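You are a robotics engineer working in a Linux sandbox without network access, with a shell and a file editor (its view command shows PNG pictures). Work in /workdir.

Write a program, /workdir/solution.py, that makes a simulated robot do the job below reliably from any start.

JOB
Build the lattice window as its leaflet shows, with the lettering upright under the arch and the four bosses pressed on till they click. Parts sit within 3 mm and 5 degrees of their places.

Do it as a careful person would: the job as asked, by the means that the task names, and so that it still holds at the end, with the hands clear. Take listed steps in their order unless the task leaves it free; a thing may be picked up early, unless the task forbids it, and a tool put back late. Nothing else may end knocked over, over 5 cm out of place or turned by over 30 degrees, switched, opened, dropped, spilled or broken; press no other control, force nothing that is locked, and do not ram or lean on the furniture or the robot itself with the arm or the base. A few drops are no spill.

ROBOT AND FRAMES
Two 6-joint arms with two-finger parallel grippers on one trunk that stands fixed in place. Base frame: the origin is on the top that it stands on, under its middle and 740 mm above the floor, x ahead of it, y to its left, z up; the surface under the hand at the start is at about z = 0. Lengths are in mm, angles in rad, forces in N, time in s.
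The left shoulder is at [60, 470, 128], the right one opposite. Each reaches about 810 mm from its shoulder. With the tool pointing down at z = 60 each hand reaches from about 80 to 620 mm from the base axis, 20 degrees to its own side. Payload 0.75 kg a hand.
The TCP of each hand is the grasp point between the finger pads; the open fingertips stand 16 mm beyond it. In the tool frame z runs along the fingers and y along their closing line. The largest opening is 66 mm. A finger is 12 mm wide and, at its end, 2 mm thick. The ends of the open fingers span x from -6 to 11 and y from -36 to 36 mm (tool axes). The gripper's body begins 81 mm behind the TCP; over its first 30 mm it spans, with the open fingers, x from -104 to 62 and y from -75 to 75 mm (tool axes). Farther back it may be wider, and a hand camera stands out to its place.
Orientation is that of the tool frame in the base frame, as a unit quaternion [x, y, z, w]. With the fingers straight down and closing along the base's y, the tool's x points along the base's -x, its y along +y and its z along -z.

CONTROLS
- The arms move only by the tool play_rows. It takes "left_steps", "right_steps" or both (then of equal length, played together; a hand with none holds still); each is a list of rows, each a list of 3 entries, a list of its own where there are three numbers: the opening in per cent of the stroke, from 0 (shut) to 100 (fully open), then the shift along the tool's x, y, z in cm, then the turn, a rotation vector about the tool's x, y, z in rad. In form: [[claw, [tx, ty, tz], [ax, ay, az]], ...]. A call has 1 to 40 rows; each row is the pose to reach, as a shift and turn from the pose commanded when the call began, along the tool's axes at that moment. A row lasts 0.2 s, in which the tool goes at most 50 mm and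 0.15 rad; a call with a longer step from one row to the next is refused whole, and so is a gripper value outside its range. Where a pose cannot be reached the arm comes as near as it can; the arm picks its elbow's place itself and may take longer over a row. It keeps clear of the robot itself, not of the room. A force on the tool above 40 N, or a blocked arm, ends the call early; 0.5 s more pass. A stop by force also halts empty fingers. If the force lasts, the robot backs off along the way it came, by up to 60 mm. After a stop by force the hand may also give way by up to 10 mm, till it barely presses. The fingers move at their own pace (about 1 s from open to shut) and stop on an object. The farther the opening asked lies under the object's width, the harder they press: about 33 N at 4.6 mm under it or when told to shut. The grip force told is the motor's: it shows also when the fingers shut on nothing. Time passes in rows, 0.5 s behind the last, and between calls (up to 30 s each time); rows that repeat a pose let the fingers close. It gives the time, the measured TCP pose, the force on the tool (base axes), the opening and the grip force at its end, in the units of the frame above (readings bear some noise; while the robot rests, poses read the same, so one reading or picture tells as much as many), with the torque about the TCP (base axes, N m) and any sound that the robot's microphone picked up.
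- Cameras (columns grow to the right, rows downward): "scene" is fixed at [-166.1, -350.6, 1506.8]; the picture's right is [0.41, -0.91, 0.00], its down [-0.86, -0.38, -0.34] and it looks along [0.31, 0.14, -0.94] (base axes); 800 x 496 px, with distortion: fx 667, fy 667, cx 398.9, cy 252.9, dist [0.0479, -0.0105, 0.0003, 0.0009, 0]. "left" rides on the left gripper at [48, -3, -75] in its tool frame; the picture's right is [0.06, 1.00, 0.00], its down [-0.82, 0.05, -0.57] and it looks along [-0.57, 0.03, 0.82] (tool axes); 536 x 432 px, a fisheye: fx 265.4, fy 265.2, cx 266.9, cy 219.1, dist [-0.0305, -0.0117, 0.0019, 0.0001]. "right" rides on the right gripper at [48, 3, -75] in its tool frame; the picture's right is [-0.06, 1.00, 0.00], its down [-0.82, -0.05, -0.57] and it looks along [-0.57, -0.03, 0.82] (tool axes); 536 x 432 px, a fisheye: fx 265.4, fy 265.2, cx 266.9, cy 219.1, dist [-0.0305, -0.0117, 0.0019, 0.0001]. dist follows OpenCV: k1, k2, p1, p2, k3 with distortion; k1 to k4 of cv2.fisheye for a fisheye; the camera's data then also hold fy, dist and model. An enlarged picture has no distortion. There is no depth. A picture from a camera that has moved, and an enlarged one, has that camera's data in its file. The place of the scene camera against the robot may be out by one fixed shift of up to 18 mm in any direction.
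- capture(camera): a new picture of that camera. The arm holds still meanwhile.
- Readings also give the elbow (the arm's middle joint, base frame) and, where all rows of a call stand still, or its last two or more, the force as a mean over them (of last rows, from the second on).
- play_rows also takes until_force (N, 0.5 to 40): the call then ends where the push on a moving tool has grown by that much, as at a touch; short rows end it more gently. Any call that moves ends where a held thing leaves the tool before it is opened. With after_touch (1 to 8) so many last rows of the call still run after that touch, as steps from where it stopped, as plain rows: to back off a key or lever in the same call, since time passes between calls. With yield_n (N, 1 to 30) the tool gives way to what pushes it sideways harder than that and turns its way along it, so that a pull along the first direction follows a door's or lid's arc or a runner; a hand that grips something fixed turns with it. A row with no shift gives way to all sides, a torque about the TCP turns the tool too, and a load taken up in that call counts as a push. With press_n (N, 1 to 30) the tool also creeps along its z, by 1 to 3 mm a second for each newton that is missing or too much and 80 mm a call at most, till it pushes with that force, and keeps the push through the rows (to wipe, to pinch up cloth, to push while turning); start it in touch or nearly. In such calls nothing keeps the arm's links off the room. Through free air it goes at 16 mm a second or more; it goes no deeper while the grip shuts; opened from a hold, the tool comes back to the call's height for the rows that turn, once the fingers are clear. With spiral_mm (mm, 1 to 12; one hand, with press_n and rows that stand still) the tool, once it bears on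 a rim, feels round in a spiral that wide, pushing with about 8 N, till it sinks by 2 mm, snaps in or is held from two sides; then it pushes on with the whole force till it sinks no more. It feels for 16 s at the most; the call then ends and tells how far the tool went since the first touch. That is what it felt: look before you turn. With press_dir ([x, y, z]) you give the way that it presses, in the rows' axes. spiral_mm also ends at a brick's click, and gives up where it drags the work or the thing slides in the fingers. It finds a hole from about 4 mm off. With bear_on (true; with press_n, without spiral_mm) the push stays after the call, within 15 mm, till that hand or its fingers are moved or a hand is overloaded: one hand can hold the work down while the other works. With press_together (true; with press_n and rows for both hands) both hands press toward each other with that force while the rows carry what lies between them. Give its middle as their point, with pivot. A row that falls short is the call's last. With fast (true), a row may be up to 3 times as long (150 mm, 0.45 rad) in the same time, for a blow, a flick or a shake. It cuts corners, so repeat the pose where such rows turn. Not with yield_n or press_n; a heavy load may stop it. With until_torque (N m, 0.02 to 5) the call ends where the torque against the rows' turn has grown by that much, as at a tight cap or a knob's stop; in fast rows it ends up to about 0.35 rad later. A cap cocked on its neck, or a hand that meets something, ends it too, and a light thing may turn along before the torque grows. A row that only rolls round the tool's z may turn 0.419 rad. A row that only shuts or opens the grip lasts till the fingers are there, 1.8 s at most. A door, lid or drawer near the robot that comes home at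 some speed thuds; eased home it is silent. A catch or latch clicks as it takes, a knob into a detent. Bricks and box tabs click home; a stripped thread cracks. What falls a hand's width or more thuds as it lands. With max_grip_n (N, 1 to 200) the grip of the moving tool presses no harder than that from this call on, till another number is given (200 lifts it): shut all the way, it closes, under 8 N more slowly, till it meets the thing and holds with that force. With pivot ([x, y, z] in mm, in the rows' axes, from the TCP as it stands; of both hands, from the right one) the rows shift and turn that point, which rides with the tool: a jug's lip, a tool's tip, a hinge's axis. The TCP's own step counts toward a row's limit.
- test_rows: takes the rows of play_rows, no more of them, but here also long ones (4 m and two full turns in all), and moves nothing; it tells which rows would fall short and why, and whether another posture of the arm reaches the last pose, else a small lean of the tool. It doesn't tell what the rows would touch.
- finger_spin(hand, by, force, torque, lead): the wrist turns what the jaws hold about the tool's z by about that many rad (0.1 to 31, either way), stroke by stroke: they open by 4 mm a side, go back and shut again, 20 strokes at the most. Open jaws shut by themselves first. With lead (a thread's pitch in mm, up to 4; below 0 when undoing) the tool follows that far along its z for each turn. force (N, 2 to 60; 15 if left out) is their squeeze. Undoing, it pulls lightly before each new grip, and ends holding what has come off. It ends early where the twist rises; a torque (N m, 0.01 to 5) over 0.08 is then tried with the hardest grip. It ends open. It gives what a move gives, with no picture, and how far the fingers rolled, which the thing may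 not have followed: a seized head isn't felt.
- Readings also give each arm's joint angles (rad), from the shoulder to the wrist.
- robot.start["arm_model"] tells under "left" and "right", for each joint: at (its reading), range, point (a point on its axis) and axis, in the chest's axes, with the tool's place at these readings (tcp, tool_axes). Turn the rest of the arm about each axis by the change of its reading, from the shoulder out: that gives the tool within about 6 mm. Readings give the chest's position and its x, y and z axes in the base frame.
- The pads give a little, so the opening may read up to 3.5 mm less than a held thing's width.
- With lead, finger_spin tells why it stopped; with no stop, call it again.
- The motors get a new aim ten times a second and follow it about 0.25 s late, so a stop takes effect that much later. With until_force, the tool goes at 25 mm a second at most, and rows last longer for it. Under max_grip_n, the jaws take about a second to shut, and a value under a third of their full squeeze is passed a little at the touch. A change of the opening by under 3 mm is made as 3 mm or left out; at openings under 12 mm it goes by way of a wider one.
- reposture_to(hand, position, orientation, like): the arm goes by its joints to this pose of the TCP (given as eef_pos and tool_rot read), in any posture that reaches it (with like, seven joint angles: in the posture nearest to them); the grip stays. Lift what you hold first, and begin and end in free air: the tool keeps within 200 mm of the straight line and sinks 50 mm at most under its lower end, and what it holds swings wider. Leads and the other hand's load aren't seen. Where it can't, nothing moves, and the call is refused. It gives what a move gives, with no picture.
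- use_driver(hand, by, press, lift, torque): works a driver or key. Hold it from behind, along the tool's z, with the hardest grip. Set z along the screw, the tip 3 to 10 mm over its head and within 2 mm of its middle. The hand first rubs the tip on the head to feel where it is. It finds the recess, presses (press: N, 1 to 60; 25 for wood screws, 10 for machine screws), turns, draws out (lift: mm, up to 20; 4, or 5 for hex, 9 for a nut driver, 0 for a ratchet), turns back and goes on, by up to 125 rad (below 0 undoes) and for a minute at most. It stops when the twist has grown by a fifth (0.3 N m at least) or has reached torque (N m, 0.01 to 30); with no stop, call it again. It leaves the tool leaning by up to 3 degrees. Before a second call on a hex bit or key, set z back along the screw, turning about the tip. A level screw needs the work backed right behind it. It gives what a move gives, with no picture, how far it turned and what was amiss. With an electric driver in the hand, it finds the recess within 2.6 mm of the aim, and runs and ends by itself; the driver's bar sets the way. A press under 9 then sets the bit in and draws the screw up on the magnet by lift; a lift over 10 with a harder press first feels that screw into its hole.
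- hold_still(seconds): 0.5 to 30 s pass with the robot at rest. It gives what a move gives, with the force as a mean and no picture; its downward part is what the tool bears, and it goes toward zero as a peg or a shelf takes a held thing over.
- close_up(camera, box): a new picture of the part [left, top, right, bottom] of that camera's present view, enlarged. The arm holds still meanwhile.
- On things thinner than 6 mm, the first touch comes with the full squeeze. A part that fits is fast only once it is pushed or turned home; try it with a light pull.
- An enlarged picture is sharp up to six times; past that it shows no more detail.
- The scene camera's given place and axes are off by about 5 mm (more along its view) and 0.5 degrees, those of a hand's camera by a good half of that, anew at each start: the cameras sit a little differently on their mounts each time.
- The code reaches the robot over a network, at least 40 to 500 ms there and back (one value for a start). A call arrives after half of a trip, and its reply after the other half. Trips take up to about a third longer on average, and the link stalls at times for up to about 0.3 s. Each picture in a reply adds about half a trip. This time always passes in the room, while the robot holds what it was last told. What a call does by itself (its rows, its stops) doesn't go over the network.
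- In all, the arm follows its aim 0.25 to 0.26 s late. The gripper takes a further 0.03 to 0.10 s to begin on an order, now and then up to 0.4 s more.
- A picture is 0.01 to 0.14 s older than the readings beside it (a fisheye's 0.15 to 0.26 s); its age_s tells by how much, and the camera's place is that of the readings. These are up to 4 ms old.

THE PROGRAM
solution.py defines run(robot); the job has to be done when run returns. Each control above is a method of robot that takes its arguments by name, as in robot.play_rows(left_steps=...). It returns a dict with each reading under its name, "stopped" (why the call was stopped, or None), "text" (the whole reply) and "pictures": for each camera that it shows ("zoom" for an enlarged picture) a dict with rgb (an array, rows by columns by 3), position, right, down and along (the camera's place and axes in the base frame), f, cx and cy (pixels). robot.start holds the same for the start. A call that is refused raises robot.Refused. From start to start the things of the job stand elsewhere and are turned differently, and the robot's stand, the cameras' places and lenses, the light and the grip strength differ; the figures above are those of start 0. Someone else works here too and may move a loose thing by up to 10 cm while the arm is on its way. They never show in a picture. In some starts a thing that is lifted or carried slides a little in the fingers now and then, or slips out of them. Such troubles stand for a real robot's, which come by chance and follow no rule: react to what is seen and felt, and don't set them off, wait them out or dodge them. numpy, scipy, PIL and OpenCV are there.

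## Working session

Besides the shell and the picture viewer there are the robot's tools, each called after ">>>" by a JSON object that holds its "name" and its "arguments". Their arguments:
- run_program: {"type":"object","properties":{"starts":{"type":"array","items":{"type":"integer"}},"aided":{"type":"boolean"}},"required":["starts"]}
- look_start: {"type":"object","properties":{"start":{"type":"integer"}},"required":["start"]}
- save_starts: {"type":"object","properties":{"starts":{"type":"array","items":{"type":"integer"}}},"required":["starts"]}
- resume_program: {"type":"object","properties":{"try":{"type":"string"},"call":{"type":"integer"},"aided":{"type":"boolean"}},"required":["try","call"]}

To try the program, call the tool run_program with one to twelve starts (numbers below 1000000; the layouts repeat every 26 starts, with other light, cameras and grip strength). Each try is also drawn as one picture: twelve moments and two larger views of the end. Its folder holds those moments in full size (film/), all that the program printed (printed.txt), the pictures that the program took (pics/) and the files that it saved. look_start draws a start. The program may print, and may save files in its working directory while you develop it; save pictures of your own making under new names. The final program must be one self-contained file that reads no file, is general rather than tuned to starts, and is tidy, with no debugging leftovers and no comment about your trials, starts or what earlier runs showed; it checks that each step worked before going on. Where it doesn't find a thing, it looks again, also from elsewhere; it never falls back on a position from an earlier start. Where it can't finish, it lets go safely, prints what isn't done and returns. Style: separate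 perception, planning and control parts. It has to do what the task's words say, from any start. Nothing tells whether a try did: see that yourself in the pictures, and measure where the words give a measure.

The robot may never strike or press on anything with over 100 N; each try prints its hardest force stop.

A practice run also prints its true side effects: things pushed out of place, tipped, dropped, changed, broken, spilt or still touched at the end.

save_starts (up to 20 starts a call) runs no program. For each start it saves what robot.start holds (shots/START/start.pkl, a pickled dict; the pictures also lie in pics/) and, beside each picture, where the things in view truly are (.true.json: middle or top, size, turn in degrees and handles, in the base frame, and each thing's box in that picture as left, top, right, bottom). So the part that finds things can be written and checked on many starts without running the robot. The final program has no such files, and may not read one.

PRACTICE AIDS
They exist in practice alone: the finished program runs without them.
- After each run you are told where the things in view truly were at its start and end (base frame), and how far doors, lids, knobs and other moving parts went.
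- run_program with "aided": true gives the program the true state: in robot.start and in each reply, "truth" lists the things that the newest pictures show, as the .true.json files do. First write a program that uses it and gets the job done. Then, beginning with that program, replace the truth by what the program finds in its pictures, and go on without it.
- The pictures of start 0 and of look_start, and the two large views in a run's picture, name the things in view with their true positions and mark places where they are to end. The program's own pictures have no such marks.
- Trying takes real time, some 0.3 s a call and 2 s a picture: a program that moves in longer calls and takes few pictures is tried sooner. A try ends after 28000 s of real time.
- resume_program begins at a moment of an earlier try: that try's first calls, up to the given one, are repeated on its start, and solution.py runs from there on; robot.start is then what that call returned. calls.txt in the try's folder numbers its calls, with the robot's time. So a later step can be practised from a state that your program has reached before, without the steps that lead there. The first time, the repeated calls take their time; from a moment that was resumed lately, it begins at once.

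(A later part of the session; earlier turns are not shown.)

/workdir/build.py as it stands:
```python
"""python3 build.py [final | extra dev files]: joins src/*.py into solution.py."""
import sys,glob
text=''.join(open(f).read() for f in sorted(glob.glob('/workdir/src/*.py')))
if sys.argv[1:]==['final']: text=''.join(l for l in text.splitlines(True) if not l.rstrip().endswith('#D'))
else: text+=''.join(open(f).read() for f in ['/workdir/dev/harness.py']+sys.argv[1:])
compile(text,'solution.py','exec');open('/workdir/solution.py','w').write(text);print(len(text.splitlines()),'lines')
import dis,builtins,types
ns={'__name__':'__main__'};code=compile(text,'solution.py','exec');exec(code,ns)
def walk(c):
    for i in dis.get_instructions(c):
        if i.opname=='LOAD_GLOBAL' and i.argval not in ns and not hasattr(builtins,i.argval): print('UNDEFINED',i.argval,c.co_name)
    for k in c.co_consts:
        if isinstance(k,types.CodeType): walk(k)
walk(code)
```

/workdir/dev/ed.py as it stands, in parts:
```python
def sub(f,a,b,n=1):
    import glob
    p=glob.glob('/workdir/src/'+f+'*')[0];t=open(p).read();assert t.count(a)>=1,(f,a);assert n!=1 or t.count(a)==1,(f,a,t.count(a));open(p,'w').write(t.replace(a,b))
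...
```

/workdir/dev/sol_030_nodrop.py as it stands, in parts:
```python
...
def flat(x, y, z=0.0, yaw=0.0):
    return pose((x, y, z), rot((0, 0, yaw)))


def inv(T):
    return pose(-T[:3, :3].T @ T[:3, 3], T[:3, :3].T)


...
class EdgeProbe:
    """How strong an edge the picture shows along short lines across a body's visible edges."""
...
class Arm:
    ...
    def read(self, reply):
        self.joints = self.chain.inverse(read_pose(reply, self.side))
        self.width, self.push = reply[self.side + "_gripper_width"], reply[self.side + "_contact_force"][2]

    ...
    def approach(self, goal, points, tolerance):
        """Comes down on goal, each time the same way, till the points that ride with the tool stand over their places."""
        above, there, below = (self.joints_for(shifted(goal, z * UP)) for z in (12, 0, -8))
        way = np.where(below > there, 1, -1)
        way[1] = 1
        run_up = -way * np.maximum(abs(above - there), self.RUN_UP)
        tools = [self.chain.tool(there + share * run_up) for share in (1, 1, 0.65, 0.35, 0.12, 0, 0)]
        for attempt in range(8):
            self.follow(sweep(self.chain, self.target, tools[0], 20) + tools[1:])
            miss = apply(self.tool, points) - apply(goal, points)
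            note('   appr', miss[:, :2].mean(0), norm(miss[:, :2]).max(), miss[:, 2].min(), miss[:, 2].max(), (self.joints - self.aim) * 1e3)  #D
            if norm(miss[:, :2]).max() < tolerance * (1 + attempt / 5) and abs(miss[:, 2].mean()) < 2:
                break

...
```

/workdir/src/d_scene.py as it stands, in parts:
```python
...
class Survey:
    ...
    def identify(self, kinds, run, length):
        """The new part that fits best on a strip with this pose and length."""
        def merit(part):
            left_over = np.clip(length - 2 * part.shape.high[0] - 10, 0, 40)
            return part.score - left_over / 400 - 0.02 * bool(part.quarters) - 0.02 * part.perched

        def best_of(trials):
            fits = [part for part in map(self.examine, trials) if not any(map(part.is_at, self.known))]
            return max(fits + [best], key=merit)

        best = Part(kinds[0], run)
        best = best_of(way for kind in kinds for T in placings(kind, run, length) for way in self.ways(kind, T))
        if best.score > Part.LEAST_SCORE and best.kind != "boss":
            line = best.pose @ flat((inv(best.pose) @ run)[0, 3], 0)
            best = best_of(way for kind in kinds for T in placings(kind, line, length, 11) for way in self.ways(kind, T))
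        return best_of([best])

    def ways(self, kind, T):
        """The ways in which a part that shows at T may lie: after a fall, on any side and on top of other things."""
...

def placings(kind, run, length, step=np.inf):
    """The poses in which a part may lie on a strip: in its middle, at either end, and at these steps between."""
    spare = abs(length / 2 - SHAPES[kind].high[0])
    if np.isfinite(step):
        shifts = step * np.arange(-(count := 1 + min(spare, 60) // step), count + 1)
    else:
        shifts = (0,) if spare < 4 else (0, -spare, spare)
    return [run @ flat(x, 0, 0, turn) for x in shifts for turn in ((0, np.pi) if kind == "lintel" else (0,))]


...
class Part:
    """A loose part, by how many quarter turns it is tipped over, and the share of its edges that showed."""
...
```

View /workdir/runs/032_start1003/film.png

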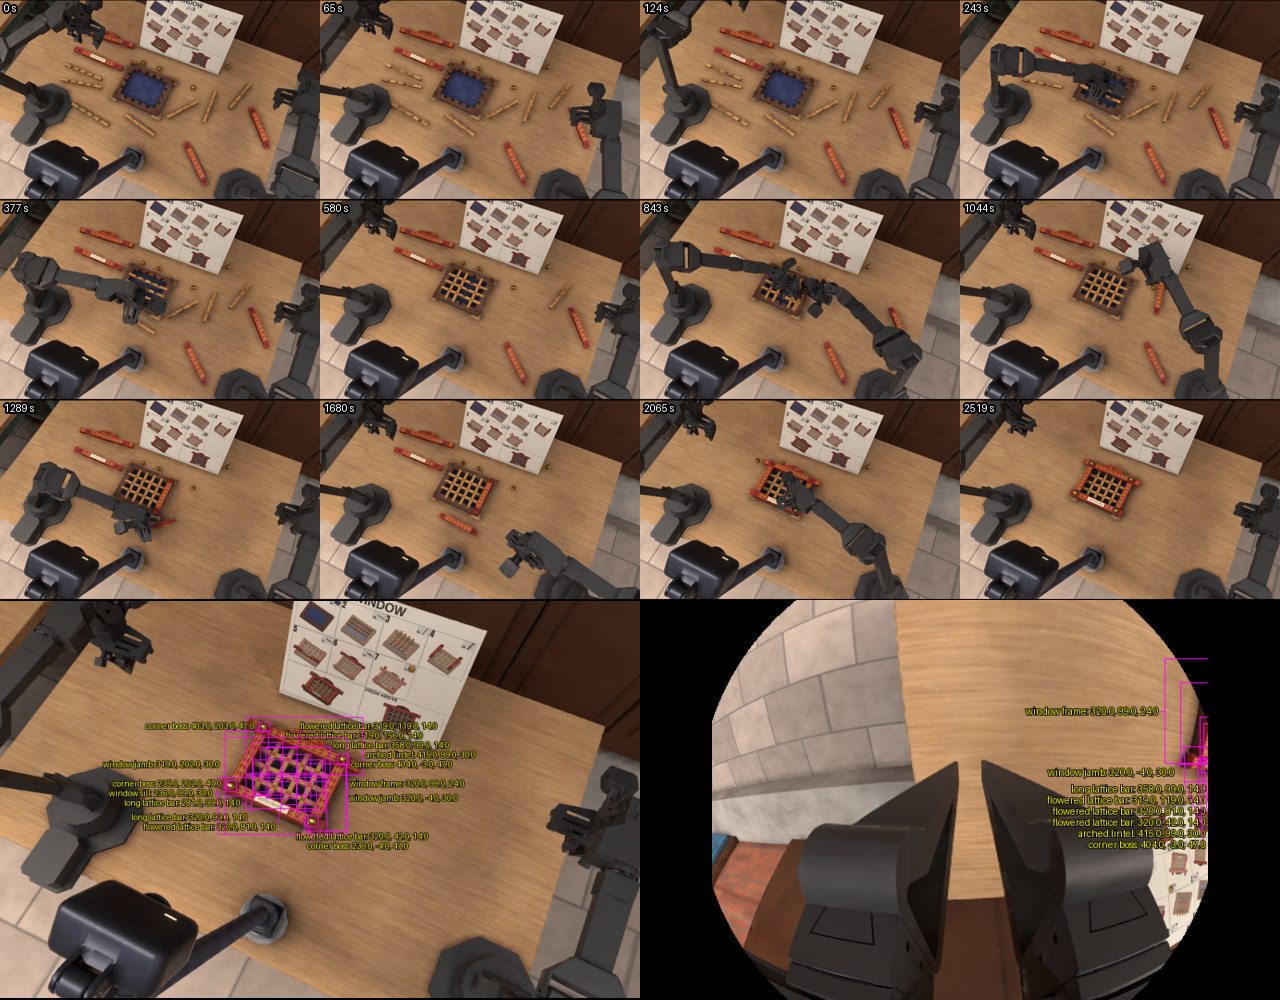

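```bash
cd /workdir && cat src/c_vision.py src/e_chain.py
```

```text
# ======================================================================================
# Perception
# ======================================================================================

# Stretches colours away from that of the table, from which pine differs in hue more than in brightness.
BRIGHTNESS = np.outer(TABLE, TABLE) / np.dot(TABLE, TABLE)
STRETCH = 2.5 * np.eye(3) - 1.5 * BRIGHTNESS

# The inner outline of a finger in the tool's axes, with y counted from its pad.
FINGER_OUTLINE = np.array([(33, 40, -62), (27, 29, -47), (23.5, 14.8, -40), (7.8, 0.5, 16.5), (-1.7, 0, 16.5),
                           (-20, 3, -57), (-20, 3, -90)])


def tones_of(rgb):
    """How red, how yellow and how light colours are. The first two don't change with the light's strength."""
    red, green, blue = np.moveaxis(np.float32(rgb) + 4, -1, 0)
    return np.log(np.stack([red / green, green / blue, red + green + blue], -1))


def goldenness(tones):
    """Above zero for pine and more so for brass. Shadows are yellow too, but they are just as red."""
    return tones[..., 1] - 0.7 * np.maximum(tones[..., 0], 0)


class Picture:
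    """An image with its lens model and the pose of its camera. Images made from it are large, so few are kept."""

    def __init__(self, data):
        self.rgb = np.ascontiguousarray(data["rgb"])
        self.size = np.array(self.rgb.shape[1::-1])
        self.focal = np.array([data["f"], data.get("fy") or data["f"]], float)
        self.centre = np.array([data["cx"], data["cy"]], float)
        self.model = data.get("model")
        self.dist = data.get("dist")
        axes = np.array([data["right"], data["down"], data["along"]], float).T
        self.pose = pose(data["position"], Rotation.from_matrix(axes).as_matrix())
        self.usable = np.zeros(self.rgb.shape[:2], np.uint8)
        self.usable[3:-3, 3:-3] = 1
        if self.model == "fisheye":
            rows, columns = np.indices(self.usable.shape)
            self.usable[np.hypot(columns - self.centre[0], rows - self.centre[1]) > 0.49 * self.size[0]] = 0

    @property
    @lru_cache(4)
    def smooth(self):
        return cv2.GaussianBlur(cv2.transform(np.float32(self.rgb), STRETCH), (0, 0), 0.6)

    @property
    @lru_cache(4)
    def tones(self):
        """How much redder, yellower and lighter than the bare table each pixel is."""
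        tones = tones_of(cv2.GaussianBlur(np.float32(self.rgb), (0, 0), 0.8))
        some = tones[::3, ::3][self.usable[::3, ::3] > 0]
        wood = some[(abs(some - tones_of(TABLE)) < (0.17, 0.17, 0.8)).all(-1)]
        return tones - (np.median(wood, axis=0) if len(wood) > 500 else tones_of(TABLE))

    def project(self, points):
        """Pixels of points that are given in the camera's frame."""
        xy, z = points[..., :2], points[..., 2]
        if self.model == "fisheye":
            radius = np.maximum(norm(xy), 1e-9)
            angle = np.arctan2(radius, z)
            square = np.minimum(angle, 1.4) ** 2
            k = self.dist
            scale = angle * (1 + square * (k[0] + square * (k[1] + square * (k[2] + square * k[3])))) / radius
        else:
            scale = 1 / np.maximum(z, 1e-3)
            if self.model:
                square = np.minimum(norm(xy) * scale, 1.5) ** 2
                scale = scale * (1 + square * (self.dist[0] + square * self.dist[1]))
        return xy * scale[..., None] * self.focal + self.centre

    def pixels(self, points):
        """Pixels of points that are given in the base frame."""
        return self.project(apply(inv(self.pose), points))

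    def mask_fingers(self, tool, opening):
        outline = np.vstack([np.linspace(a, b, 12) for a, b in zip(FINGER_OUTLINE, FINGER_OUTLINE[1:])])
        for side in (-1, 1):
            line = np.clip(self.pixels(apply(tool, (outline + (0, opening / 2, 0)) * (1, side, 1))), -2e4, 2e4)
            corners = np.vstack([line, line[[-1, 0]] + (side * 3000, 0)]).astype(np.int32)
            cv2.fillPoly(self.usable, [corners], 0)
            cv2.polylines(self.usable, [corners], True, 0, round(self.focal[0] / 30))

    def shows(self, pixels):
        column, row = np.moveaxis(np.clip(np.rint(pixels), 0, self.size - 1).astype(int), -1, 0)
        return self.usable[row, column] > 0

    def sample(self, pixels, image=None):
        image = self.smooth if image is None else np.asarray(image, np.float32)
        return cv2.remap(image, pixels.astype(np.float32), None, cv2.INTER_LINEAR, borderMode=cv2.BORDER_REPLICATE)


def cast(eye, targets, bodies):
    """Follows rays from eye through targets to the first of the (shape, pose) bodies.

    Gives the share of the way to the target at which each ray ends, and the colour to be expected there.
    """
    reach, ways = np.full(len(targets), np.inf), (targets - eye).T
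    colour = np.tile(np.array(TABLE, float), (len(targets), 1))
    for shape, T in bodies:
        start, way = apply(inv(T), eye), T[:3, :3].T @ ways
        slope = 1 / np.where(abs(way) < 1e-9, 1e-9, way)
        a, b = (shape.low - start)[:, None] * slope, (shape.high - start)[:, None] * slope
        rays = np.flatnonzero(np.minimum(a, b).max(0) < np.maximum(a, b).min(0))
        if not len(rays):
            continue
        slope = slope.take(rays, 1)[:, None]
        a, b = (np.ascontiguousarray((shape.boxes[:, :, k] - start).T)[..., None] * slope for k in (0, 1))
        entries = np.minimum(a, b)
        entry = entries.max(0)
        entry[(entry > np.maximum(a, b).min(0)) | (entry < 0)] = np.inf
        nearer = np.flatnonzero(entry.min(0) < reach[rays])
        box = entry[:, nearer].argmin(0)
        light = 0.55 + 0.45 * abs(T[2, entries[:, box, nearer].argmax(0)])
        reach[rays[nearer]], colour[rays[nearer]] = entry[box, nearer], shape.colours[box] * light[:, None]
    return reach, colour


class EdgeProbe:
    """How strong an edge the picture shows along short lines across a body's visible edges."""

    STEP = 0.5

    def __init__(self, picture, shape, T, others, reach):
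        self.picture, self.reach = picture, reach
        eye = picture.pose[:3, 3]
        points, tangents, steps, weights = shape.edges(apply(inv(T), eye))
        self.index = np.flatnonzero(picture.shows(picture.pixels(apply(T, points))))
        bodies = shape.bodies(T) + list(others)
        spots = apply(T, points[self.index])
        self.index = self.index[(1 - cast(eye, spots, bodies)[0]) * norm(spots - eye) < 0.6]
        self.points = points[self.index]
        self.count = len(self.index)
        if not self.count:
            return
        spots, tangents, steps = apply(T, self.points), tangents[self.index] @ T[:3, :3].T, steps[self.index]
        self.origin = picture.pixels(spots)
        along = unit(picture.pixels(spots + 0.1 * tangents) - self.origin)
        self.across = np.c_[along[:, 1], -along[:, 0]]

        pixel = unit(np.cross(tangents, spots - eye)) * norm(spots - eye)[:, None] / picture.focal[0]
        beside = (spots + np.array([0.3, -0.3, 2.5, -2.5])[:, None, None] * pixel).reshape(-1, 3)
        left, right, far_left, far_right = cast(eye, beside, bodies)[1].reshape(4, -1, 3)
        crowded = np.isnan(steps[:, 0]) & (norm(left - far_left) + norm(right - far_right) > 5)
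        steps = np.where(np.isnan(steps), left - right, steps) @ (STRETCH - 0.7 * BRIGHTNESS)
        self.weight = np.where(crowded, 0.15, 1.0) * weights[self.index]

        self.offsets = np.arange(-reach - self.STEP, reach + 1.5 * self.STEP, self.STEP)
        lines = self.origin[:, None] + self.offsets[:, None] * self.across[:, None]
        colours = sum(picture.sample(lines + k * along[:, None]) for k in (-1, 0, 1)) / 3
        slope = (colours[:, 2:] - colours[:, :-2]) / (2 * self.STEP)
        self.offsets = self.offsets[1:-1]
        agreement = (unit(slope) * unit(steps)[:, None]).sum(-1)
        self.strength = norm(slope) * np.where(norm(steps)[:, None] > 30, np.clip(3 * agreement + 0.3, 0, 1), 1)
        self.strength *= picture.shows(lines[:, 1:-1])
        faint = 3.5 + 0.02 * norm(colours).mean(1, keepdims=True)
        inner = self.strength[:, 1:-1]
        self.rows, columns = np.nonzero((inner > self.strength[:, :-2]) & (inner >= self.strength[:, 2:])
                                        & (inner > 0.5 * faint))
        before, peak, after = (self.strength[self.rows, columns + k] for k in range(3))
        self.peaks = self.offsets[columns + 1] + self.STEP * (before - after) / (2 * (before - 2 * peak + after))
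        self.merit = peak ** 2 / (peak ** 2 + (1.5 * faint[self.rows, 0]) ** 2)

    def travel(self, T):
        """How far each edge point lies across its line when the body has the pose T."""
        return ((self.picture.pixels(apply(T, self.points)) - self.origin) * self.across).sum(1)

    def jacobian(self, T):
        here = self.travel(T)
        sizes = np.array([0.05] * 3 + [5e-4] * 3)
        return np.array([(self.travel(T @ motion(step)) - here) for step in np.diag(sizes)]).T / sizes

    def support(self, blur):
        """For each line and each offset along it, the merit of an edge within about blur pixels."""
        table = np.zeros((self.count, len(self.offsets)), np.float32)
        if len(self.rows):
            bumps = self.merit[:, None] * np.exp(-0.5 * ((self.offsets - self.peaks[:, None]) / blur) ** 2)
            first = np.flatnonzero(np.diff(self.rows, prepend=-1))
            table[self.rows[first]] = np.maximum.reduceat(bumps, first)
        table[:, [0, -1]] = 0
        return table * np.sqrt(self.weight)[:, None]

    def match(self, travel, blur):
        """For each line, the way from travel to the edge nearby, and how far to trust that."""
        miss = self.peaks - travel[self.rows]
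        pull = self.merit * np.exp(-0.5 * (miss / blur) ** 2)
        total = np.bincount(self.rows, pull ** 2, self.count) + 1e-9
        return np.bincount(self.rows, pull ** 2 * miss, self.count) / total, np.minimum(np.sqrt(total), 1)


class Fit:
    """A body's pose, the share of its edges that were found, and what the edges tell of the pose."""

    def __init__(self, T, score=0.0, count=0, information=None):
        self.pose, self.score, self.count = T, score, count
        self.information = np.zeros((6, 6)) if information is None else information


TRIALS = np.random.default_rng(0).standard_normal((1500, 12))


def fit_pose(pictures, shape, guess, spread, others=(), reaches=(10, 5, 4)):
    """Moves a shape onto its edges in the pictures.

    The columns of spread are the twists, in the shape's own axes, by which guess may be off.
    """
    spread = np.diag(spread) if np.ndim(spread) == 1 else spread
    size = spread.shape[1]
    state, fit = np.zeros(size), Fit(guess)
    for reach in reaches:
        T = guess @ motion(spread @ state)
        probes = [p for p in (EdgeProbe(picture, shape, T, others, reach) for picture in pictures) if p.count]
        if sum(p.count for p in probes) < 8:
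            return Fit(guess)
        slopes = np.vstack([p.jacobian(T) for p in probes])
        J = slopes @ spread
        weight = np.concatenate([p.weight for p in probes])
        splits = np.cumsum([p.count for p in probes])[:-1]
        change = np.zeros(size)
        if reach > 6:
            change = search_edges(probes, J, state, reach)
        for blur in (2.5, 2.0, 1.5, 1.2, 1.0, 1.0) if reach > 4 else (1.2, 1.0, 0.8, 0.8):
            matches = [p.match(part, blur) for p, part in zip(probes, np.split(J @ change, splits))]
            miss, trust = np.concatenate(matches, axis=1)
            weighted = J.T * trust * weight / blur ** 2
            change += np.linalg.solve(weighted @ J + np.eye(size), weighted @ miss - state - change)
        state = state + change
        fit = Fit(guess @ motion(spread @ state), trust @ weight / weight.sum(), weight.sum(),
                  slopes.T * trust * weight @ slopes)
    return fit


def fit_along(pictures, shape, guess, spread, others, reaches, shifts):
    """The best of the fits that begin at these shifts along a part, where its long edges tell nothing."""
    return first_unless_beaten([fit_pose(pictures, shape, guess @ flat(x, 0), spread, others, reaches) for x in shifts])


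def first_unless_beaten(fits, margin=0.02):
    """The fit that explains most edges. One that lies partly out of sight gains nothing by that."""
    most = max(1, *(fit.count for fit in fits))
    return max(fits, key=lambda fit: (fit.score - 0.3) * fit.count / most + (margin if fit is fits[0] else 0))


def search_edges(probes, J, state, reach):
    """Tries many changes of a pose at once, in ever smaller clouds, for the one that meets most edges."""
    change = np.zeros(J.shape[1])
    lines = np.arange(0, len(J), 1 + len(J) // 400)
    for scale, blur in ((1.0, reach / 4), (0.4, reach / 7), (0.15, 1.2)):
        table = np.vstack([p.support(blur) for p in probes])[lines]
        trials = np.vstack([change, change + scale * TRIALS[:, :len(change)]])
        columns = np.float32(J[lines] / EdgeProbe.STEP) @ np.float32(trials.T) + np.float32(reach / EdgeProbe.STEP + 0.5)
        merit = sum(row.take(picks, mode="clip") for row, picks in zip(table, columns.astype(np.int32))) / len(lines)
        change = trials[np.argmax(merit - 0.003 * ((trials + state) ** 2).sum(1))]
    return change


# ======================================================================================
# Planning
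# ======================================================================================


class Chain:
    """An arm's kinematics, with the errors of its readings as they are learnt from its camera."""

    JOINTS = [0, 1, 3, 4, 5, 6]
    # How large the errors may be: shift and tilt of the base, zeros of the joints, shift and turn of the camera.
    PRIOR = np.r_[15, 15, 5, 0.01, 0.01, [0.04] * 5, 0.06, [3] * 3, [0.005] * 3]
    UNEXPLAINED = np.diag([0.3] * 3 + [0.0015] * 3) ** 2

    def __init__(self, start, side):
        model = start["arm_model"][side]
        chest = np.round(start["chest position"])
        self.limits = np.array(model["range"])[self.JOINTS]
        self.axes = unit(np.array(model["axis"], float)[self.JOINTS])
        self.points = np.array(model["point"])[self.JOINTS] + chest
        self.hand = pose(chest + model["tcp"], Rotation.from_matrix(np.transpose(model["tool_axes"])).as_matrix())
        self.axes, self.points, self.hand = self.links(-np.array(model["at"])[self.JOINTS])
        self.shoulder, self.ahead = self.points[1], np.cross(self.axes[1], UP)
        self.bones = [complex(v @ self.ahead, v[2]) for v in np.diff(self.points[[1, 2, 4]], axis=0)]
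        self.limits[2, 0] = np.angle(self.bones[1] / self.bones[0])
        self.wrist = apply(inv(self.hand), self.points[4])
        self.mount = inv(read_pose(start, side)) @ Picture(start["pictures"][side]).pose
        self.errors, self.covariance = np.zeros(len(self.PRIOR)), np.diag(self.PRIOR ** 2)
        self.base = np.eye(4)
        self.sightings = []

    def links(self, joints):
        """The joints' axes, a point on each, and the hand's pose."""
        T, axes, points = np.eye(4), [], []
        for axis, point, angle in zip(self.axes, self.points, joints):
            axes.append(T[:3, :3] @ axis)
            points.append(apply(T, point))
            turn = rot(axis * angle)
            T = T @ pose(point - turn @ point, turn)
        return np.array(axes), np.array(points), T @ self.hand

    def forward(self, joints):
        return self.links(joints)[2]

    def inverse(self, T):
        """The joint angles at which the hand reads T; the elbow is straight where the arm is too short."""
        upper, fore = self.bones
        x, y, z = apply(T, self.wrist) - self.shoulder
        goal = complex(np.hypot(x, y), z)
        cosine = (abs(goal) ** 2 - abs(upper) ** 2 - abs(fore) ** 2) / (2 * abs(upper * fore))
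        waist = np.angle(complex(x, y) / complex(*self.ahead[:2])) * self.axes[0, 2]
        elbow = np.arccos(np.clip(cosine, -1, 1)) + np.angle(fore / upper)
        shoulder = np.angle((upper + fore * np.exp(-1j * elbow)) / goal)
        carried = rot(self.axes[0] * waist) @ rot(self.axes[1] * (shoulder + elbow))
        basis = np.array([self.axes[3], self.axes[4], np.cross(self.axes[3], self.axes[4])])
        N = basis @ carried.T @ T[:3, :3] @ self.hand[:3, :3].T @ basis.T
        return np.array([waist, shoulder, elbow, np.arctan2(N[1, 0], -N[2, 0]), np.arccos(np.clip(N[0, 0], -1, 1)),
                         np.arctan2(N[0, 1], N[0, 2]) * np.sign(self.axes[3] @ self.axes[5])])

    def tool(self, joints):
        """Where the tool truly is at these readings."""
        return self.base @ self.forward(joints + self.errors[5:11])

    def camera(self, joints):
        return self.tool(joints) @ motion(self.errors[11:]) @ self.mount

    def readings_at(self, tool):
        return self.inverse(inv(self.base) @ tool) - self.errors[5:11]

    def joints_for(self, tool, spare=0.0):
        """The readings at which the tool truly has this pose, or None if a joint has not that much to spare."""
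        joints = self.readings_at(tool)
        room = np.minimum(joints - self.limits[:, 0], self.limits[:, 1] - joints)
        return joints if (room > np.array([1, 1, 2.5, 1, 1, 1]) * (spare + 0.05)).all() else None

    def within_reach(self, tool):
        """The fingertips at the same place, and the hand leaning back as far as it takes to keep the elbow bent."""
        tip = apply(tool, TIP)
        axis = unit(np.cross(tip - self.shoulder, UP))
        for lean in np.arange(0, 0.3, 0.01):
            leaning = pose(tip, rot(lean * axis)) @ shifted(tool, -tip)
            if self.readings_at(leaning)[2] - self.limits[2, 0] > 0.18:
                return leaning
        return tool

    def sensitivity(self, joints, T):
        """How each error moves a body that the camera sees at T, in that body's axes."""
        axes, points, hand = self.links(joints + self.errors[5:11])
        T = inv(self.base) @ T
        still = np.zeros((3, 3))
        turns = np.vstack([still, np.eye(3)[:2], axes, still, hand[:3, :3].T])
        pivots = np.vstack([still, still[:2], points, still, [hand[:3, 3]] * 3])
        shifts = np.cross(turns, T[:3, 3] - pivots)
        shifts[:3], shifts[11:14] = np.eye(3), hand[:3, :3].T
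        return np.hstack([shifts @ T[:3, :3], turns @ T[:3, :3]]).T

    def doubt(self, joints, T):
        """The covariance of where a body that stands at T will be seen."""
        J = self.sensitivity(joints, T)
        return J @ self.covariance @ J.T + self.UNEXPLAINED

    def learn(self, picture, fit, truth, unknown=(0,) * 6):
        """Takes in that a body seen as in fit stands at truth, give or take unknown."""
        scatter = np.linalg.inv(fit.information + 1e-6 * np.eye(6)) + self.UNEXPLAINED + np.diag(unknown) ** 2
        self.sightings.append((picture.joints, inv(picture.pose) @ fit.pose, truth, np.linalg.inv(scatter)))
        for leniency in (1e6, 100, 25):
            normal, pull = np.diag(self.PRIOR ** -2), -self.errors / self.PRIOR ** 2
            for joints, seen, place, weight in self.sightings:
                T = self.camera(joints) @ seen
                miss, J = twist_of(inv(T) @ place), self.sensitivity(joints, T)
                weighted = J.T @ weight / (1 + miss @ weight @ miss / leniency)
                normal, pull = normal + weighted @ J, pull + weighted @ miss
            self.covariance = np.linalg.inv(normal)
            self.errors = self.errors + self.covariance @ pull
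            self.base = motion(np.r_[self.errors[:5], 0])
        camera = self.camera(picture.joints)
        fit.pose, picture.pose = camera @ inv(picture.pose) @ fit.pose, camera
```

```bash
cd /workdir && cat src/f_plan.py; awk 'length>120 && !/#D$/ {print FILENAME": "FNR": "length}' src/*.py
```

```text
def sweep(chain, start, goal, step):
    """Tool poses that ease from start to goal, swinging round the arm's base without tipping the hand."""
    ends = [chain.inverse(T) for T in (start, goal)]
    swing = (ends[1] - ends[0])[[0, 5]] @ (chain.axes[0, 2], -chain.axes[5] @ chain.hand[:3, 2])
    turn = swing + wrap(heading_of(goal) - heading_of(start) - swing)
    tip = rotvec(start[:3, :3].T @ rot(-turn * UP) @ goal[:3, :3])
    a, b = (np.array([np.hypot(x, y), np.arctan2(y, x), z])
            for x, y, z in (start[:3, 3] - chain.shoulder, goal[:3, 3] - chain.shoulder))
    length = max(norm((b - a) * (1, max(a[0], b[0]), 1)), 300 * np.hypot(turn, norm(tip)))
    count = int(np.ceil(length / step)) + (3 if length > 3 * step else 1)
    speeds = np.minimum(np.minimum(np.arange(count) + 2, count - np.arange(count)), 4)
    tools = []
    for share in np.cumsum(speeds) / speeds.sum():
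        radius, bearing, z = a + share * (b - a)
        tools.append(pose(chain.shoulder + (radius * np.cos(bearing), radius * np.sin(bearing), z),
                          rot(share * turn * UP) @ start[:3, :3] @ rot(share * tip)))
    return [chain.within_reach(tool) for tool in tools]


def finger_points(opening):
    return np.array([(x, side * (opening / 2 + y), TIP[2] - rise) for side in (-1, 1) for rise in (0, 12, 24, 38, 56)
                     for x in (-3 - 0.22 * rise, 9 + 0.25 * rise) for y in (0, 2 + 0.24 * rise)])


BODY_POINTS = np.array([(x, side * y, z) for side in (-1, 1) for z in (-78, -125)
                        for x, y in ((62, 20), (40, 50), (25, 75), (-25, 75), (-60, 40), (-104, 25))]
                       + [(x, y, -240) for x, y in rectangle(35, 35)], float)


def underside_points(shape):
    (x0, y0, _), (x1, y1, _) = shape.low, shape.high
    return np.array([(x, y, 2) for x in np.linspace(x0, x1, 2 + int((x1 - x0) / 12)) for y in (y0, y1)])


class Obstacles:
    """The hulls of bodies, to measure how far points keep off them."""

    def __init__(self, bodies):
        inverse = np.array([inv(T) for shape, T in bodies for _ in shape.hull])
        boxes = np.vstack([shape.hull for shape, _ in bodies])
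        self.axes = inverse[:, :3, :3].reshape(-1, 3).T
        self.offset, self.half = inverse[:, :3, 3] - boxes.mean(2), np.ptp(boxes, axis=2) / 2

    def clearance(self, points, dimensions=3):
        """The least distance, below zero inside a hull; in two dimensions, as seen from above."""
        beyond = (abs((points @ self.axes).reshape(len(points), -1, 3) + self.offset) - self.half)[..., :dimensions]
        deepest = beyond.max(2).min()
        return deepest if deepest < 0 else norm(np.maximum(beyond, 0)).min()


def plan_route(chain, start, goal, height, points, obstacles):
    """Waypoints for the tool, at this height or above, on which the points that ride with it keep clear."""
    up, over = (shifted(T, max(0.0, height - T[2, 3]) * UP) for T in (start, goal))
    routes = [[up, over]]
    for radius, share in itertools.product((330, 400, 270), (0.5, 0.0, 1.0)):
        between = up[:3, 3] + share * (over[:3, 3] - up[:3, 3])
        spot = chain.shoulder * (1, 1, 0) + radius * unit((between - chain.shoulder) * (1, 1, 0)) + between * UP
        routes.append([up, pose(spot, up[:3, :3]), pose(spot, over[:3, :3]), over])
    enough = min(25, *(obstacles.clearance(apply(T, points)) - 2 for T in (up, over)))
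    best, widest = None, -np.inf
    for route in routes:
        tools = [T for a, b in zip(route, route[1:]) for T in sweep(chain, a, b, 30)]
        if any(chain.joints_for(T) is None for T in tools):
            continue
        room = min(obstacles.clearance(apply(T, points)) for T in tools)
        if room > widest:
            best, widest = route + [goal], room
        if room >= enough:
            break
    return best


@dataclass
class Grip:
    """A way to hold a part: the tool's pose in the part's axes, and the width between the pads."""
    tool: np.ndarray
    width: float
    cost: float


@dataclass
class Move:
    """One arm takes a part to a goal: to a seat, to where the other arm then takes it, or to a spot on the table."""
    cost: float
    side: str = None
    part: Part = None
    grip: Grip = None
    goal: np.ndarray = None
    seat: int = None
    then: "Move" = None


ANY_HEADING = np.arange(16) * np.pi / 8

# The ways to stand the shut fingertips on a boss. A leaning hand would push sideways and jam it on its pin.
PRESSES = [Grip(hand_pose(HEIGHT * UP, heading, lean), 0, 80 * lean ** 2)
           for heading in ANY_HEADING for lean in (0, 0.1, 0.2)]


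# The places along each kind of part at which the fingers may take it, and what each costs.
HOLDS = {"long bar": {0: 0, 38: 1.5, 76: 7}, "flowered bar": {19: 0, 55: 3}, "jamb": {0: 0, 25: 1, 50: 4},
         "sill": {0: 0, 25: 1, 50: 4}, "lintel": {0: 0, 63: 5}, "boss": {0: 0}}
# How far the hand may lean back to seat a part, or just to fetch it out of a corner, and what that costs.
SEATING_LEANS = {0: 0, 0.15: 0.35, 0.28: 1.2, 0.4: 2.4}
LEANS = {**SEATING_LEANS, 0.55: 4.5, -0.2: 2.5, -0.4: 3.5, -0.55: 4.5}


def section(shape, x):
    """The middle and the width of a shape across its length, at this place along it."""
    (body, T), = shape.bodies(np.eye(4))
    across = [apply(T, corner)[1] for box in body.boxes if box[0, 0] < x < box[0, 1]
              for corner in itertools.product(*box)]
    return (min(across) + max(across)) / 2, np.ptp(across) + 0.3


def grips_of(part, leans=LEANS):
    headings, above, weight = (ANY_HEADING, 3.2, 1.7) if part.kind == "boss" else ((0, np.pi), 4.5, 1)
    grips = []
    for along, cost in HOLDS[part.kind].items():
        for x in sorted({-along, along}):
            y, width = section(part.shape, x)
            grips += [Grip(hand_pose((x, y, above + 4 * abs(lean)), heading, lean), width, cost + weight * leans[lean])
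                      for heading in headings for lean in leans]
    if part.kind == "boss" and part.quarters:
        middle = apply(part.shape.place, 4.5 * UP)
        grips = [replace(grip, cost=grip.cost + 3 + 30 * grip.tool[1, 1] ** 2 / part.quarters ** 2) for grip in grips]
        grips += [Grip(hand_pose(middle, -np.pi / 2, -lean) @ pose(4 * UP), 22, lean) for lean in (0.1, 0.4, 0.7)]
    return grips


def stances_of(part, roll):
    """The poses of a part over a spot, when it is rolled back this far towards upright and touches the table."""
    shape = part.shape
    rolled = Tipped(shape.upright, shape.angle - roll).place @ inv(shape.place) if roll else np.eye(4)
    return [turn @ rolled for turn in turns_of(part.kind)]


def turns_of(kind):
    """The turns about its upright axis after which a part looks the same."""
    count = {"boss": 16, "sill": 1, "lintel": 1}.get(kind, 2)
    return [flat(0, 0, 0, 2 * np.pi * k / count) for k in range(count)]


class Planner:
    """Chooses which arm takes which part where, and by which grip."""

    HANDOVER_COST = 5.0
    CRAMPED = 12.0
    # How far the hand rolls a boss between its fingers, with their tips on the table.
    BOSS_ROLL = 1.11

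    def __init__(self, bench, chains):
        self.bench, self.chains = bench, chains
        self.failures = []

    def avoid(self, side, tool):
        """Notes that work at this pose went wrong, so that other grips come first."""
        self.failures.append((side, tool))

    def strain(self, side, tool):
        """How awkward it is for an arm to work at this pose."""
        chain = self.chains[side]
        radius = norm((tool[:3, 3] - chain.shoulder)[:2])
        low = chain.joints_for(tool, 0.1) if radius < 750 else None
        if low is None or chain.joints_for(shifted(tool, 75 * UP), 0.03) is None:
            return np.inf
        bend = low[2] - chain.limits[2, 0]
        failures = sum(hand == side and norm(tool[:3, 3] - T[:3, 3]) + 60 * np.linalg.norm((tool - T)[:3, :3]) < 18
                       for hand, T in self.failures)
        stretch = 12 * max(0, 0.9 - bend) ** 2 + 40 * max(0, 0.6 - low[4]) ** 2
        return stretch + (max(0, 240 - radius) / 40) ** 3 + 0.03 * low[5] ** 2 + 0.3 * low[3] ** 4 + 3 * failures

    def rated(self, side, grips, T, obstacles):
        """The best of these grips with the part at T, their cost raised by how awkward and cramped they are there."""
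        rated = []
        for grip in grips:
            tool = T @ grip.tool
            cost = self.strain(side, tool)
            if np.isfinite(cost):
                fingers = obstacles.clearance(apply(tool, finger_points(grip.width + 8)))
                body = obstacles.clearance(apply(tool, BODY_POINTS))
                cost += max(0, 3 - fingers) ** 2 + 0.02 * max(0, 10 - fingers) + (max(0, 25 - body) / 11) ** 4
                rated.append(replace(grip, cost=grip.cost + cost))
        return sorted(rated, key=cost_of)[:24]

    def takings(self, side, part, start, grips=None):
        grips = grips_of(part) if grips is None else grips
        return self.rated(side, grips, start, Obstacles(self.bench.bodies(but=part)))

    def carry(self, side, part, takings, goals):
        """The cheapest move of one arm that takes the part in one of these ways to one of the goals."""
        obstacles = Obstacles(self.bench.bodies(but=part))
        return min((Move(grip.cost, side, part, grip, goal) for goal in goals
                    for grip in self.rated(side, takings, goal, obstacles)), key=cost_of, default=Move(np.inf))

    def to_seat(self, part, start, seat):
        goals = [self.bench.frame @ SEATS[part.kind][seat] @ turn for turn in turns_of(part.kind)]
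        grips = grips_of(part, SEATING_LEANS)
        moves = (self.carry(side, part, self.takings(side, part, start, grips), goals) for side in SIDES)
        return replace(min(moves, key=cost_of), seat=seat)

    def free_spots(self, part, places):
        """The poses at these places where the part has room and leaves room for the window, with their cost."""
        window = [(SHAPES[kind], self.bench.frame @ SEATS[kind][0]) for kind in ("sill", "lintel")]
        obstacles = Obstacles(self.bench.bodies(but=part) + (window if part.kind == "boss" else []))
        points, spots = underside_points(part.shape), []
        yaws = [0] if part.kind == "boss" else np.pi / 2 + np.array([0, -0.3, 0.3, -0.7, 0.7, np.pi / 2])
        halves = (0, np.pi) if len(turns_of(part.kind)) == 1 else (0,)
        for (x, y, detour), yaw, half in itertools.product(places, yaws, halves):
            T = flat(x, y, 0, yaw + half)
            room = min(obstacles.clearance(apply(T, points), 2), self.bench.outline.depth(apply(T, points)).min() - 15)
            room -= 18 * bool(part.quarters and part.kind == "boss")
            if room > 7:
                spots.append(((max(0, 25 - room) / 10) ** 2, detour, T))
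        spots.sort(key=lambda spot: spot[0] + spot[1])
        return [(cost, T) for cost, _, T in spots]

    def handover(self, part, seat):
        """The move that lays the part between the arms, from where one of them can take it on to its seat."""
        middle, best = np.mean(self.bench.shoulders, 0), Move(np.inf)
        places = [(middle[0] + 90 + x, middle[1] + y, abs(y) / 40 + max(x / 500, -1 - x / 20))
                  for x in range(-80, 261, 10) for y in range(-120, 121, 20)]
        takings = {side: self.takings(side, part, part.pose) for side in SIDES}
        least = self.HANDOVER_COST + min((grip.cost for side in SIDES for grip in takings[side]), default=np.inf)
        for k, (cost, spot) in enumerate(self.free_spots(part, places)[:120]):
            if k >= 12 and best.cost <= least + k / 5:
                break
            goals = [spot @ turn for turn in turns_of(part.kind)]
            first = min((self.carry(side, part, takings[side], goals) for side in SIDES), key=cost_of)
            so_far = self.HANDOVER_COST + cost + first.cost
            if so_far < best.cost:
                best = min(best, replace(first, cost=so_far + self.to_seat(part, spot, seat).cost), key=cost_of)
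        return best

    def aside(self, part, sides=SIDES, grips=None, roll=0.0):
        """The move that lays the part on a free spot nearby or, with a roll, sets it on its edge there."""
        stances, best = stances_of(part, roll), Move(np.inf)
        grips = [grip for grip in grips or grips_of(part) if apply(stances[0] @ grip.tool, BODY_POINTS)[:, 2].min() > 5]
        for side in sides:
            takings = self.takings(side, part, part.pose, grips)[:8]
            if not takings or takings[0].cost > best.cost:
                continue
            ring = [self.chains[side].shoulder + rot(bearing * UP) @ (radius, 0, 0)
                    for radius in range(260, 501, 40) for bearing in np.arange(-2, 2, 45 / radius)]
            spots = self.free_spots(part, [(x, y, norm((x, y) - part.pose[:2, 3]) / 150) for x, y, _ in ring])
            for k, (cost, spot) in enumerate(spots[:200]):
                if best.cost < takings[0].cost + k / 10:
                    break
                move = self.carry(side, part, takings, [spot @ stance for stance in stances])
                best = min(best, replace(move, cost=move.cost + cost), key=cost_of)
        return best

    def turn_over(self, part):
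        """The move that holds a tipped part out between the arms, for the other hand to take it from the side."""
        middle, best = np.mean(self.bench.shoulders, 0), Move(np.inf)
        for (giver, taker, yaw), ahead in itertools.product(((*SIDES, 0), (*SIDES[::-1], np.pi)), (190, 150, 230)):
            meeting = flat(middle[0] + ahead, middle[1], 90, yaw) @ pose(axes=rot((-np.pi / 4, 0, 0)))
            first = self.carry(giver, part, self.takings(giver, part, part.pose), [meeting])
            if first.cost < best.cost:
                turned = replace(part, pose=meeting).turned_back()
                grips = [grip for grip in grips_of(turned) if abs(apply(grip.tool - first.grip.tool, TIP)[0]) > 30]
                for grip in self.rated(taker, grips, turned.pose, Obstacles(self.bench.fixtures()))[:1]:
                    move = replace(first, cost=first.cost + grip.cost, then=Move(grip.cost, taker, turned, grip))
                    best = min(best, move, key=cost_of)
        return best

    def put_right(self, part):
        """The move that takes a fallen part to the bare table, and turns it towards upright if there is room."""
        if part.quarters and not part.askew:
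            move = self.aside(part, roll=self.BOSS_ROLL) if part.kind == "boss" else self.turn_over(part)
            if move.cost < self.CRAMPED:
                return move
        return self.aside(part)

    def press(self, boss, side):
        """The way to press a boss home; with the arm on this side, unless the other does it much better."""
        moves = [self.carry(hand, boss, self.takings(hand, boss, boss.pose, PRESSES), [boss.pose]) for hand in SIDES]
        return min(moves, key=lambda move: move.cost + (move.side != side))

    def buried_by(self, move):
        """The loose parts that the fingers would no longer get at once this part overhangs the frame."""
        before, after = Obstacles(self.bench.work()), Obstacles([(move.part.shape, move.goal)])
        return [part for part in self.bench.loose if part is not move.part
                and after.clearance(part.footprint(), 2) < min(10, before.clearance(part.footprint(), 2) - 3)]

    def next_move(self, kind):
        """Shares the parts of this kind out among the empty seats, and gives the easiest of those moves.

        Parts that lie on top of others or have tipped over are put right first.
        """
        for part in sorted(self.bench.loose, key=lambda part: -part.pose[2, 3]):
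            if part.fallen:
                move = self.put_right(part)
                if move.grip is not None:
                    return move
        parts, seats = [part for part in self.bench.stock(kind) if not part.quarters], self.bench.empty[kind]
        if not parts:
            return None
        moves = [[self.to_seat(part, part.pose, seat) for seat in seats] for part in parts]
        table = np.minimum([[move.cost for move in row] for row in moves], 2 * self.HANDOVER_COST)
        for i, j in sorted(zip(*linear_sum_assignment(table)), key=table.__getitem__):
            move = moves[i][j]
            if move.cost > self.HANDOVER_COST:
                move = min(move, self.handover(parts[i], seats[j]), key=cost_of)
            if np.isfinite(move.cost):
                first = (self.aside(part) for part in self.buried_by(move) if move.seat is not None)
                return next((aside for aside in first if np.isfinite(aside.cost)), move)
        return None


def cost_of(move):
    return move.cost


src/c_vision.py: 252: 121
src/d_scene.py: 151: 121
src/g_arm.py: 172: 122
```

```bash
cd /workdir && cat > dev/p1.py <<'EOF'
exec(open('/workdir/dev/ed.py').read())
sub('c_vision', """        columns = np.float32(J[lines] / EdgeProbe.STEP) @ np.float32(trials.T) + np.float32(reach / EdgeProbe.STEP + 0.5)
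""", """        columns = np.float32(J[lines] / EdgeProbe.STEP) @ np.float32(trials.T)
        columns += reach / EdgeProbe.STEP + 0.5
""")
sub('d_scene', """        best = Part(kinds[0], run)
        best = best_of(way for kind in kinds for T in placings(kind, run, length) for way in self.ways(kind, T))
        if best.score > Part.LEAST_SCORE and best.kind != "boss":
            line = best.pose @ flat((inv(best.pose) @ run)[0, 3], 0)
            best = best_of(way for kind in kinds for T in placings(kind, line, length, 11) for way in self.ways(kind, T))
""", """        def trials_on(line, step=np.inf):
            return (way for kind in kinds for T in placings(kind, line, length, step) for way in self.ways(kind, T))

        best = Part(kinds[0], run)
        best = best_of(trials_on(run))
        if best.score > Part.LEAST_SCORE and best.kind != "boss":
            best = best_of(trials_on(best.pose @ flat((inv(best.pose) @ run)[0, 3], 0), 11))
""")
sub('d_scene', "def placings(kind, run, length, step=np.inf):", "def placings(kind, run, length, step):")
sub('g_arm', '''"""Comes down on goal, each time the same way, till the points that ride with the tool stand over their places."""''',
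 '''"""Comes down on goal, always the same way, till the points that ride with the tool are over their places."""''')
EOF
cat dev/ed.py; python3 dev/p1.py && python3 build.py && awk 'length>120 && !/#D$/ {print FILENAME": "FNR": "length}' src/*.py; df -h /workdir | tail -1; free -m
```

```text
def sub(f,a,b,n=1):
    import glob
    p=glob.glob('/workdir/src/'+f+'*')[0];t=open(p).read();assert t.count(a)>=1,(f,a);assert n!=1 or t.count(a)==1,(f,a,t.count(a));open(p,'w').write(t.replace(a,b))
def block(f,a,z,b):
    """replaces from a up to (not including) z"""
    import glob
    p=glob.glob('/workdir/src/'+f+'*')[0];t=open(p).read();assert t.count(a)==1,(f,a,t.count(a));i=t.index(a);j=t.index(z,i+1) if z else len(t);open(p,'w').write(t[:i]+b+t[j:])
2298 lines
/dev/vda        252G  7.6G   74G  10% /
               total        used        free      shared  buff/cache   available
Mem:            3984         409        3465          13         357        3575
Swap:              0           0           0
```

```bash
cd /workdir && cp -r src dev/src_033
```

```text
(no output)
```

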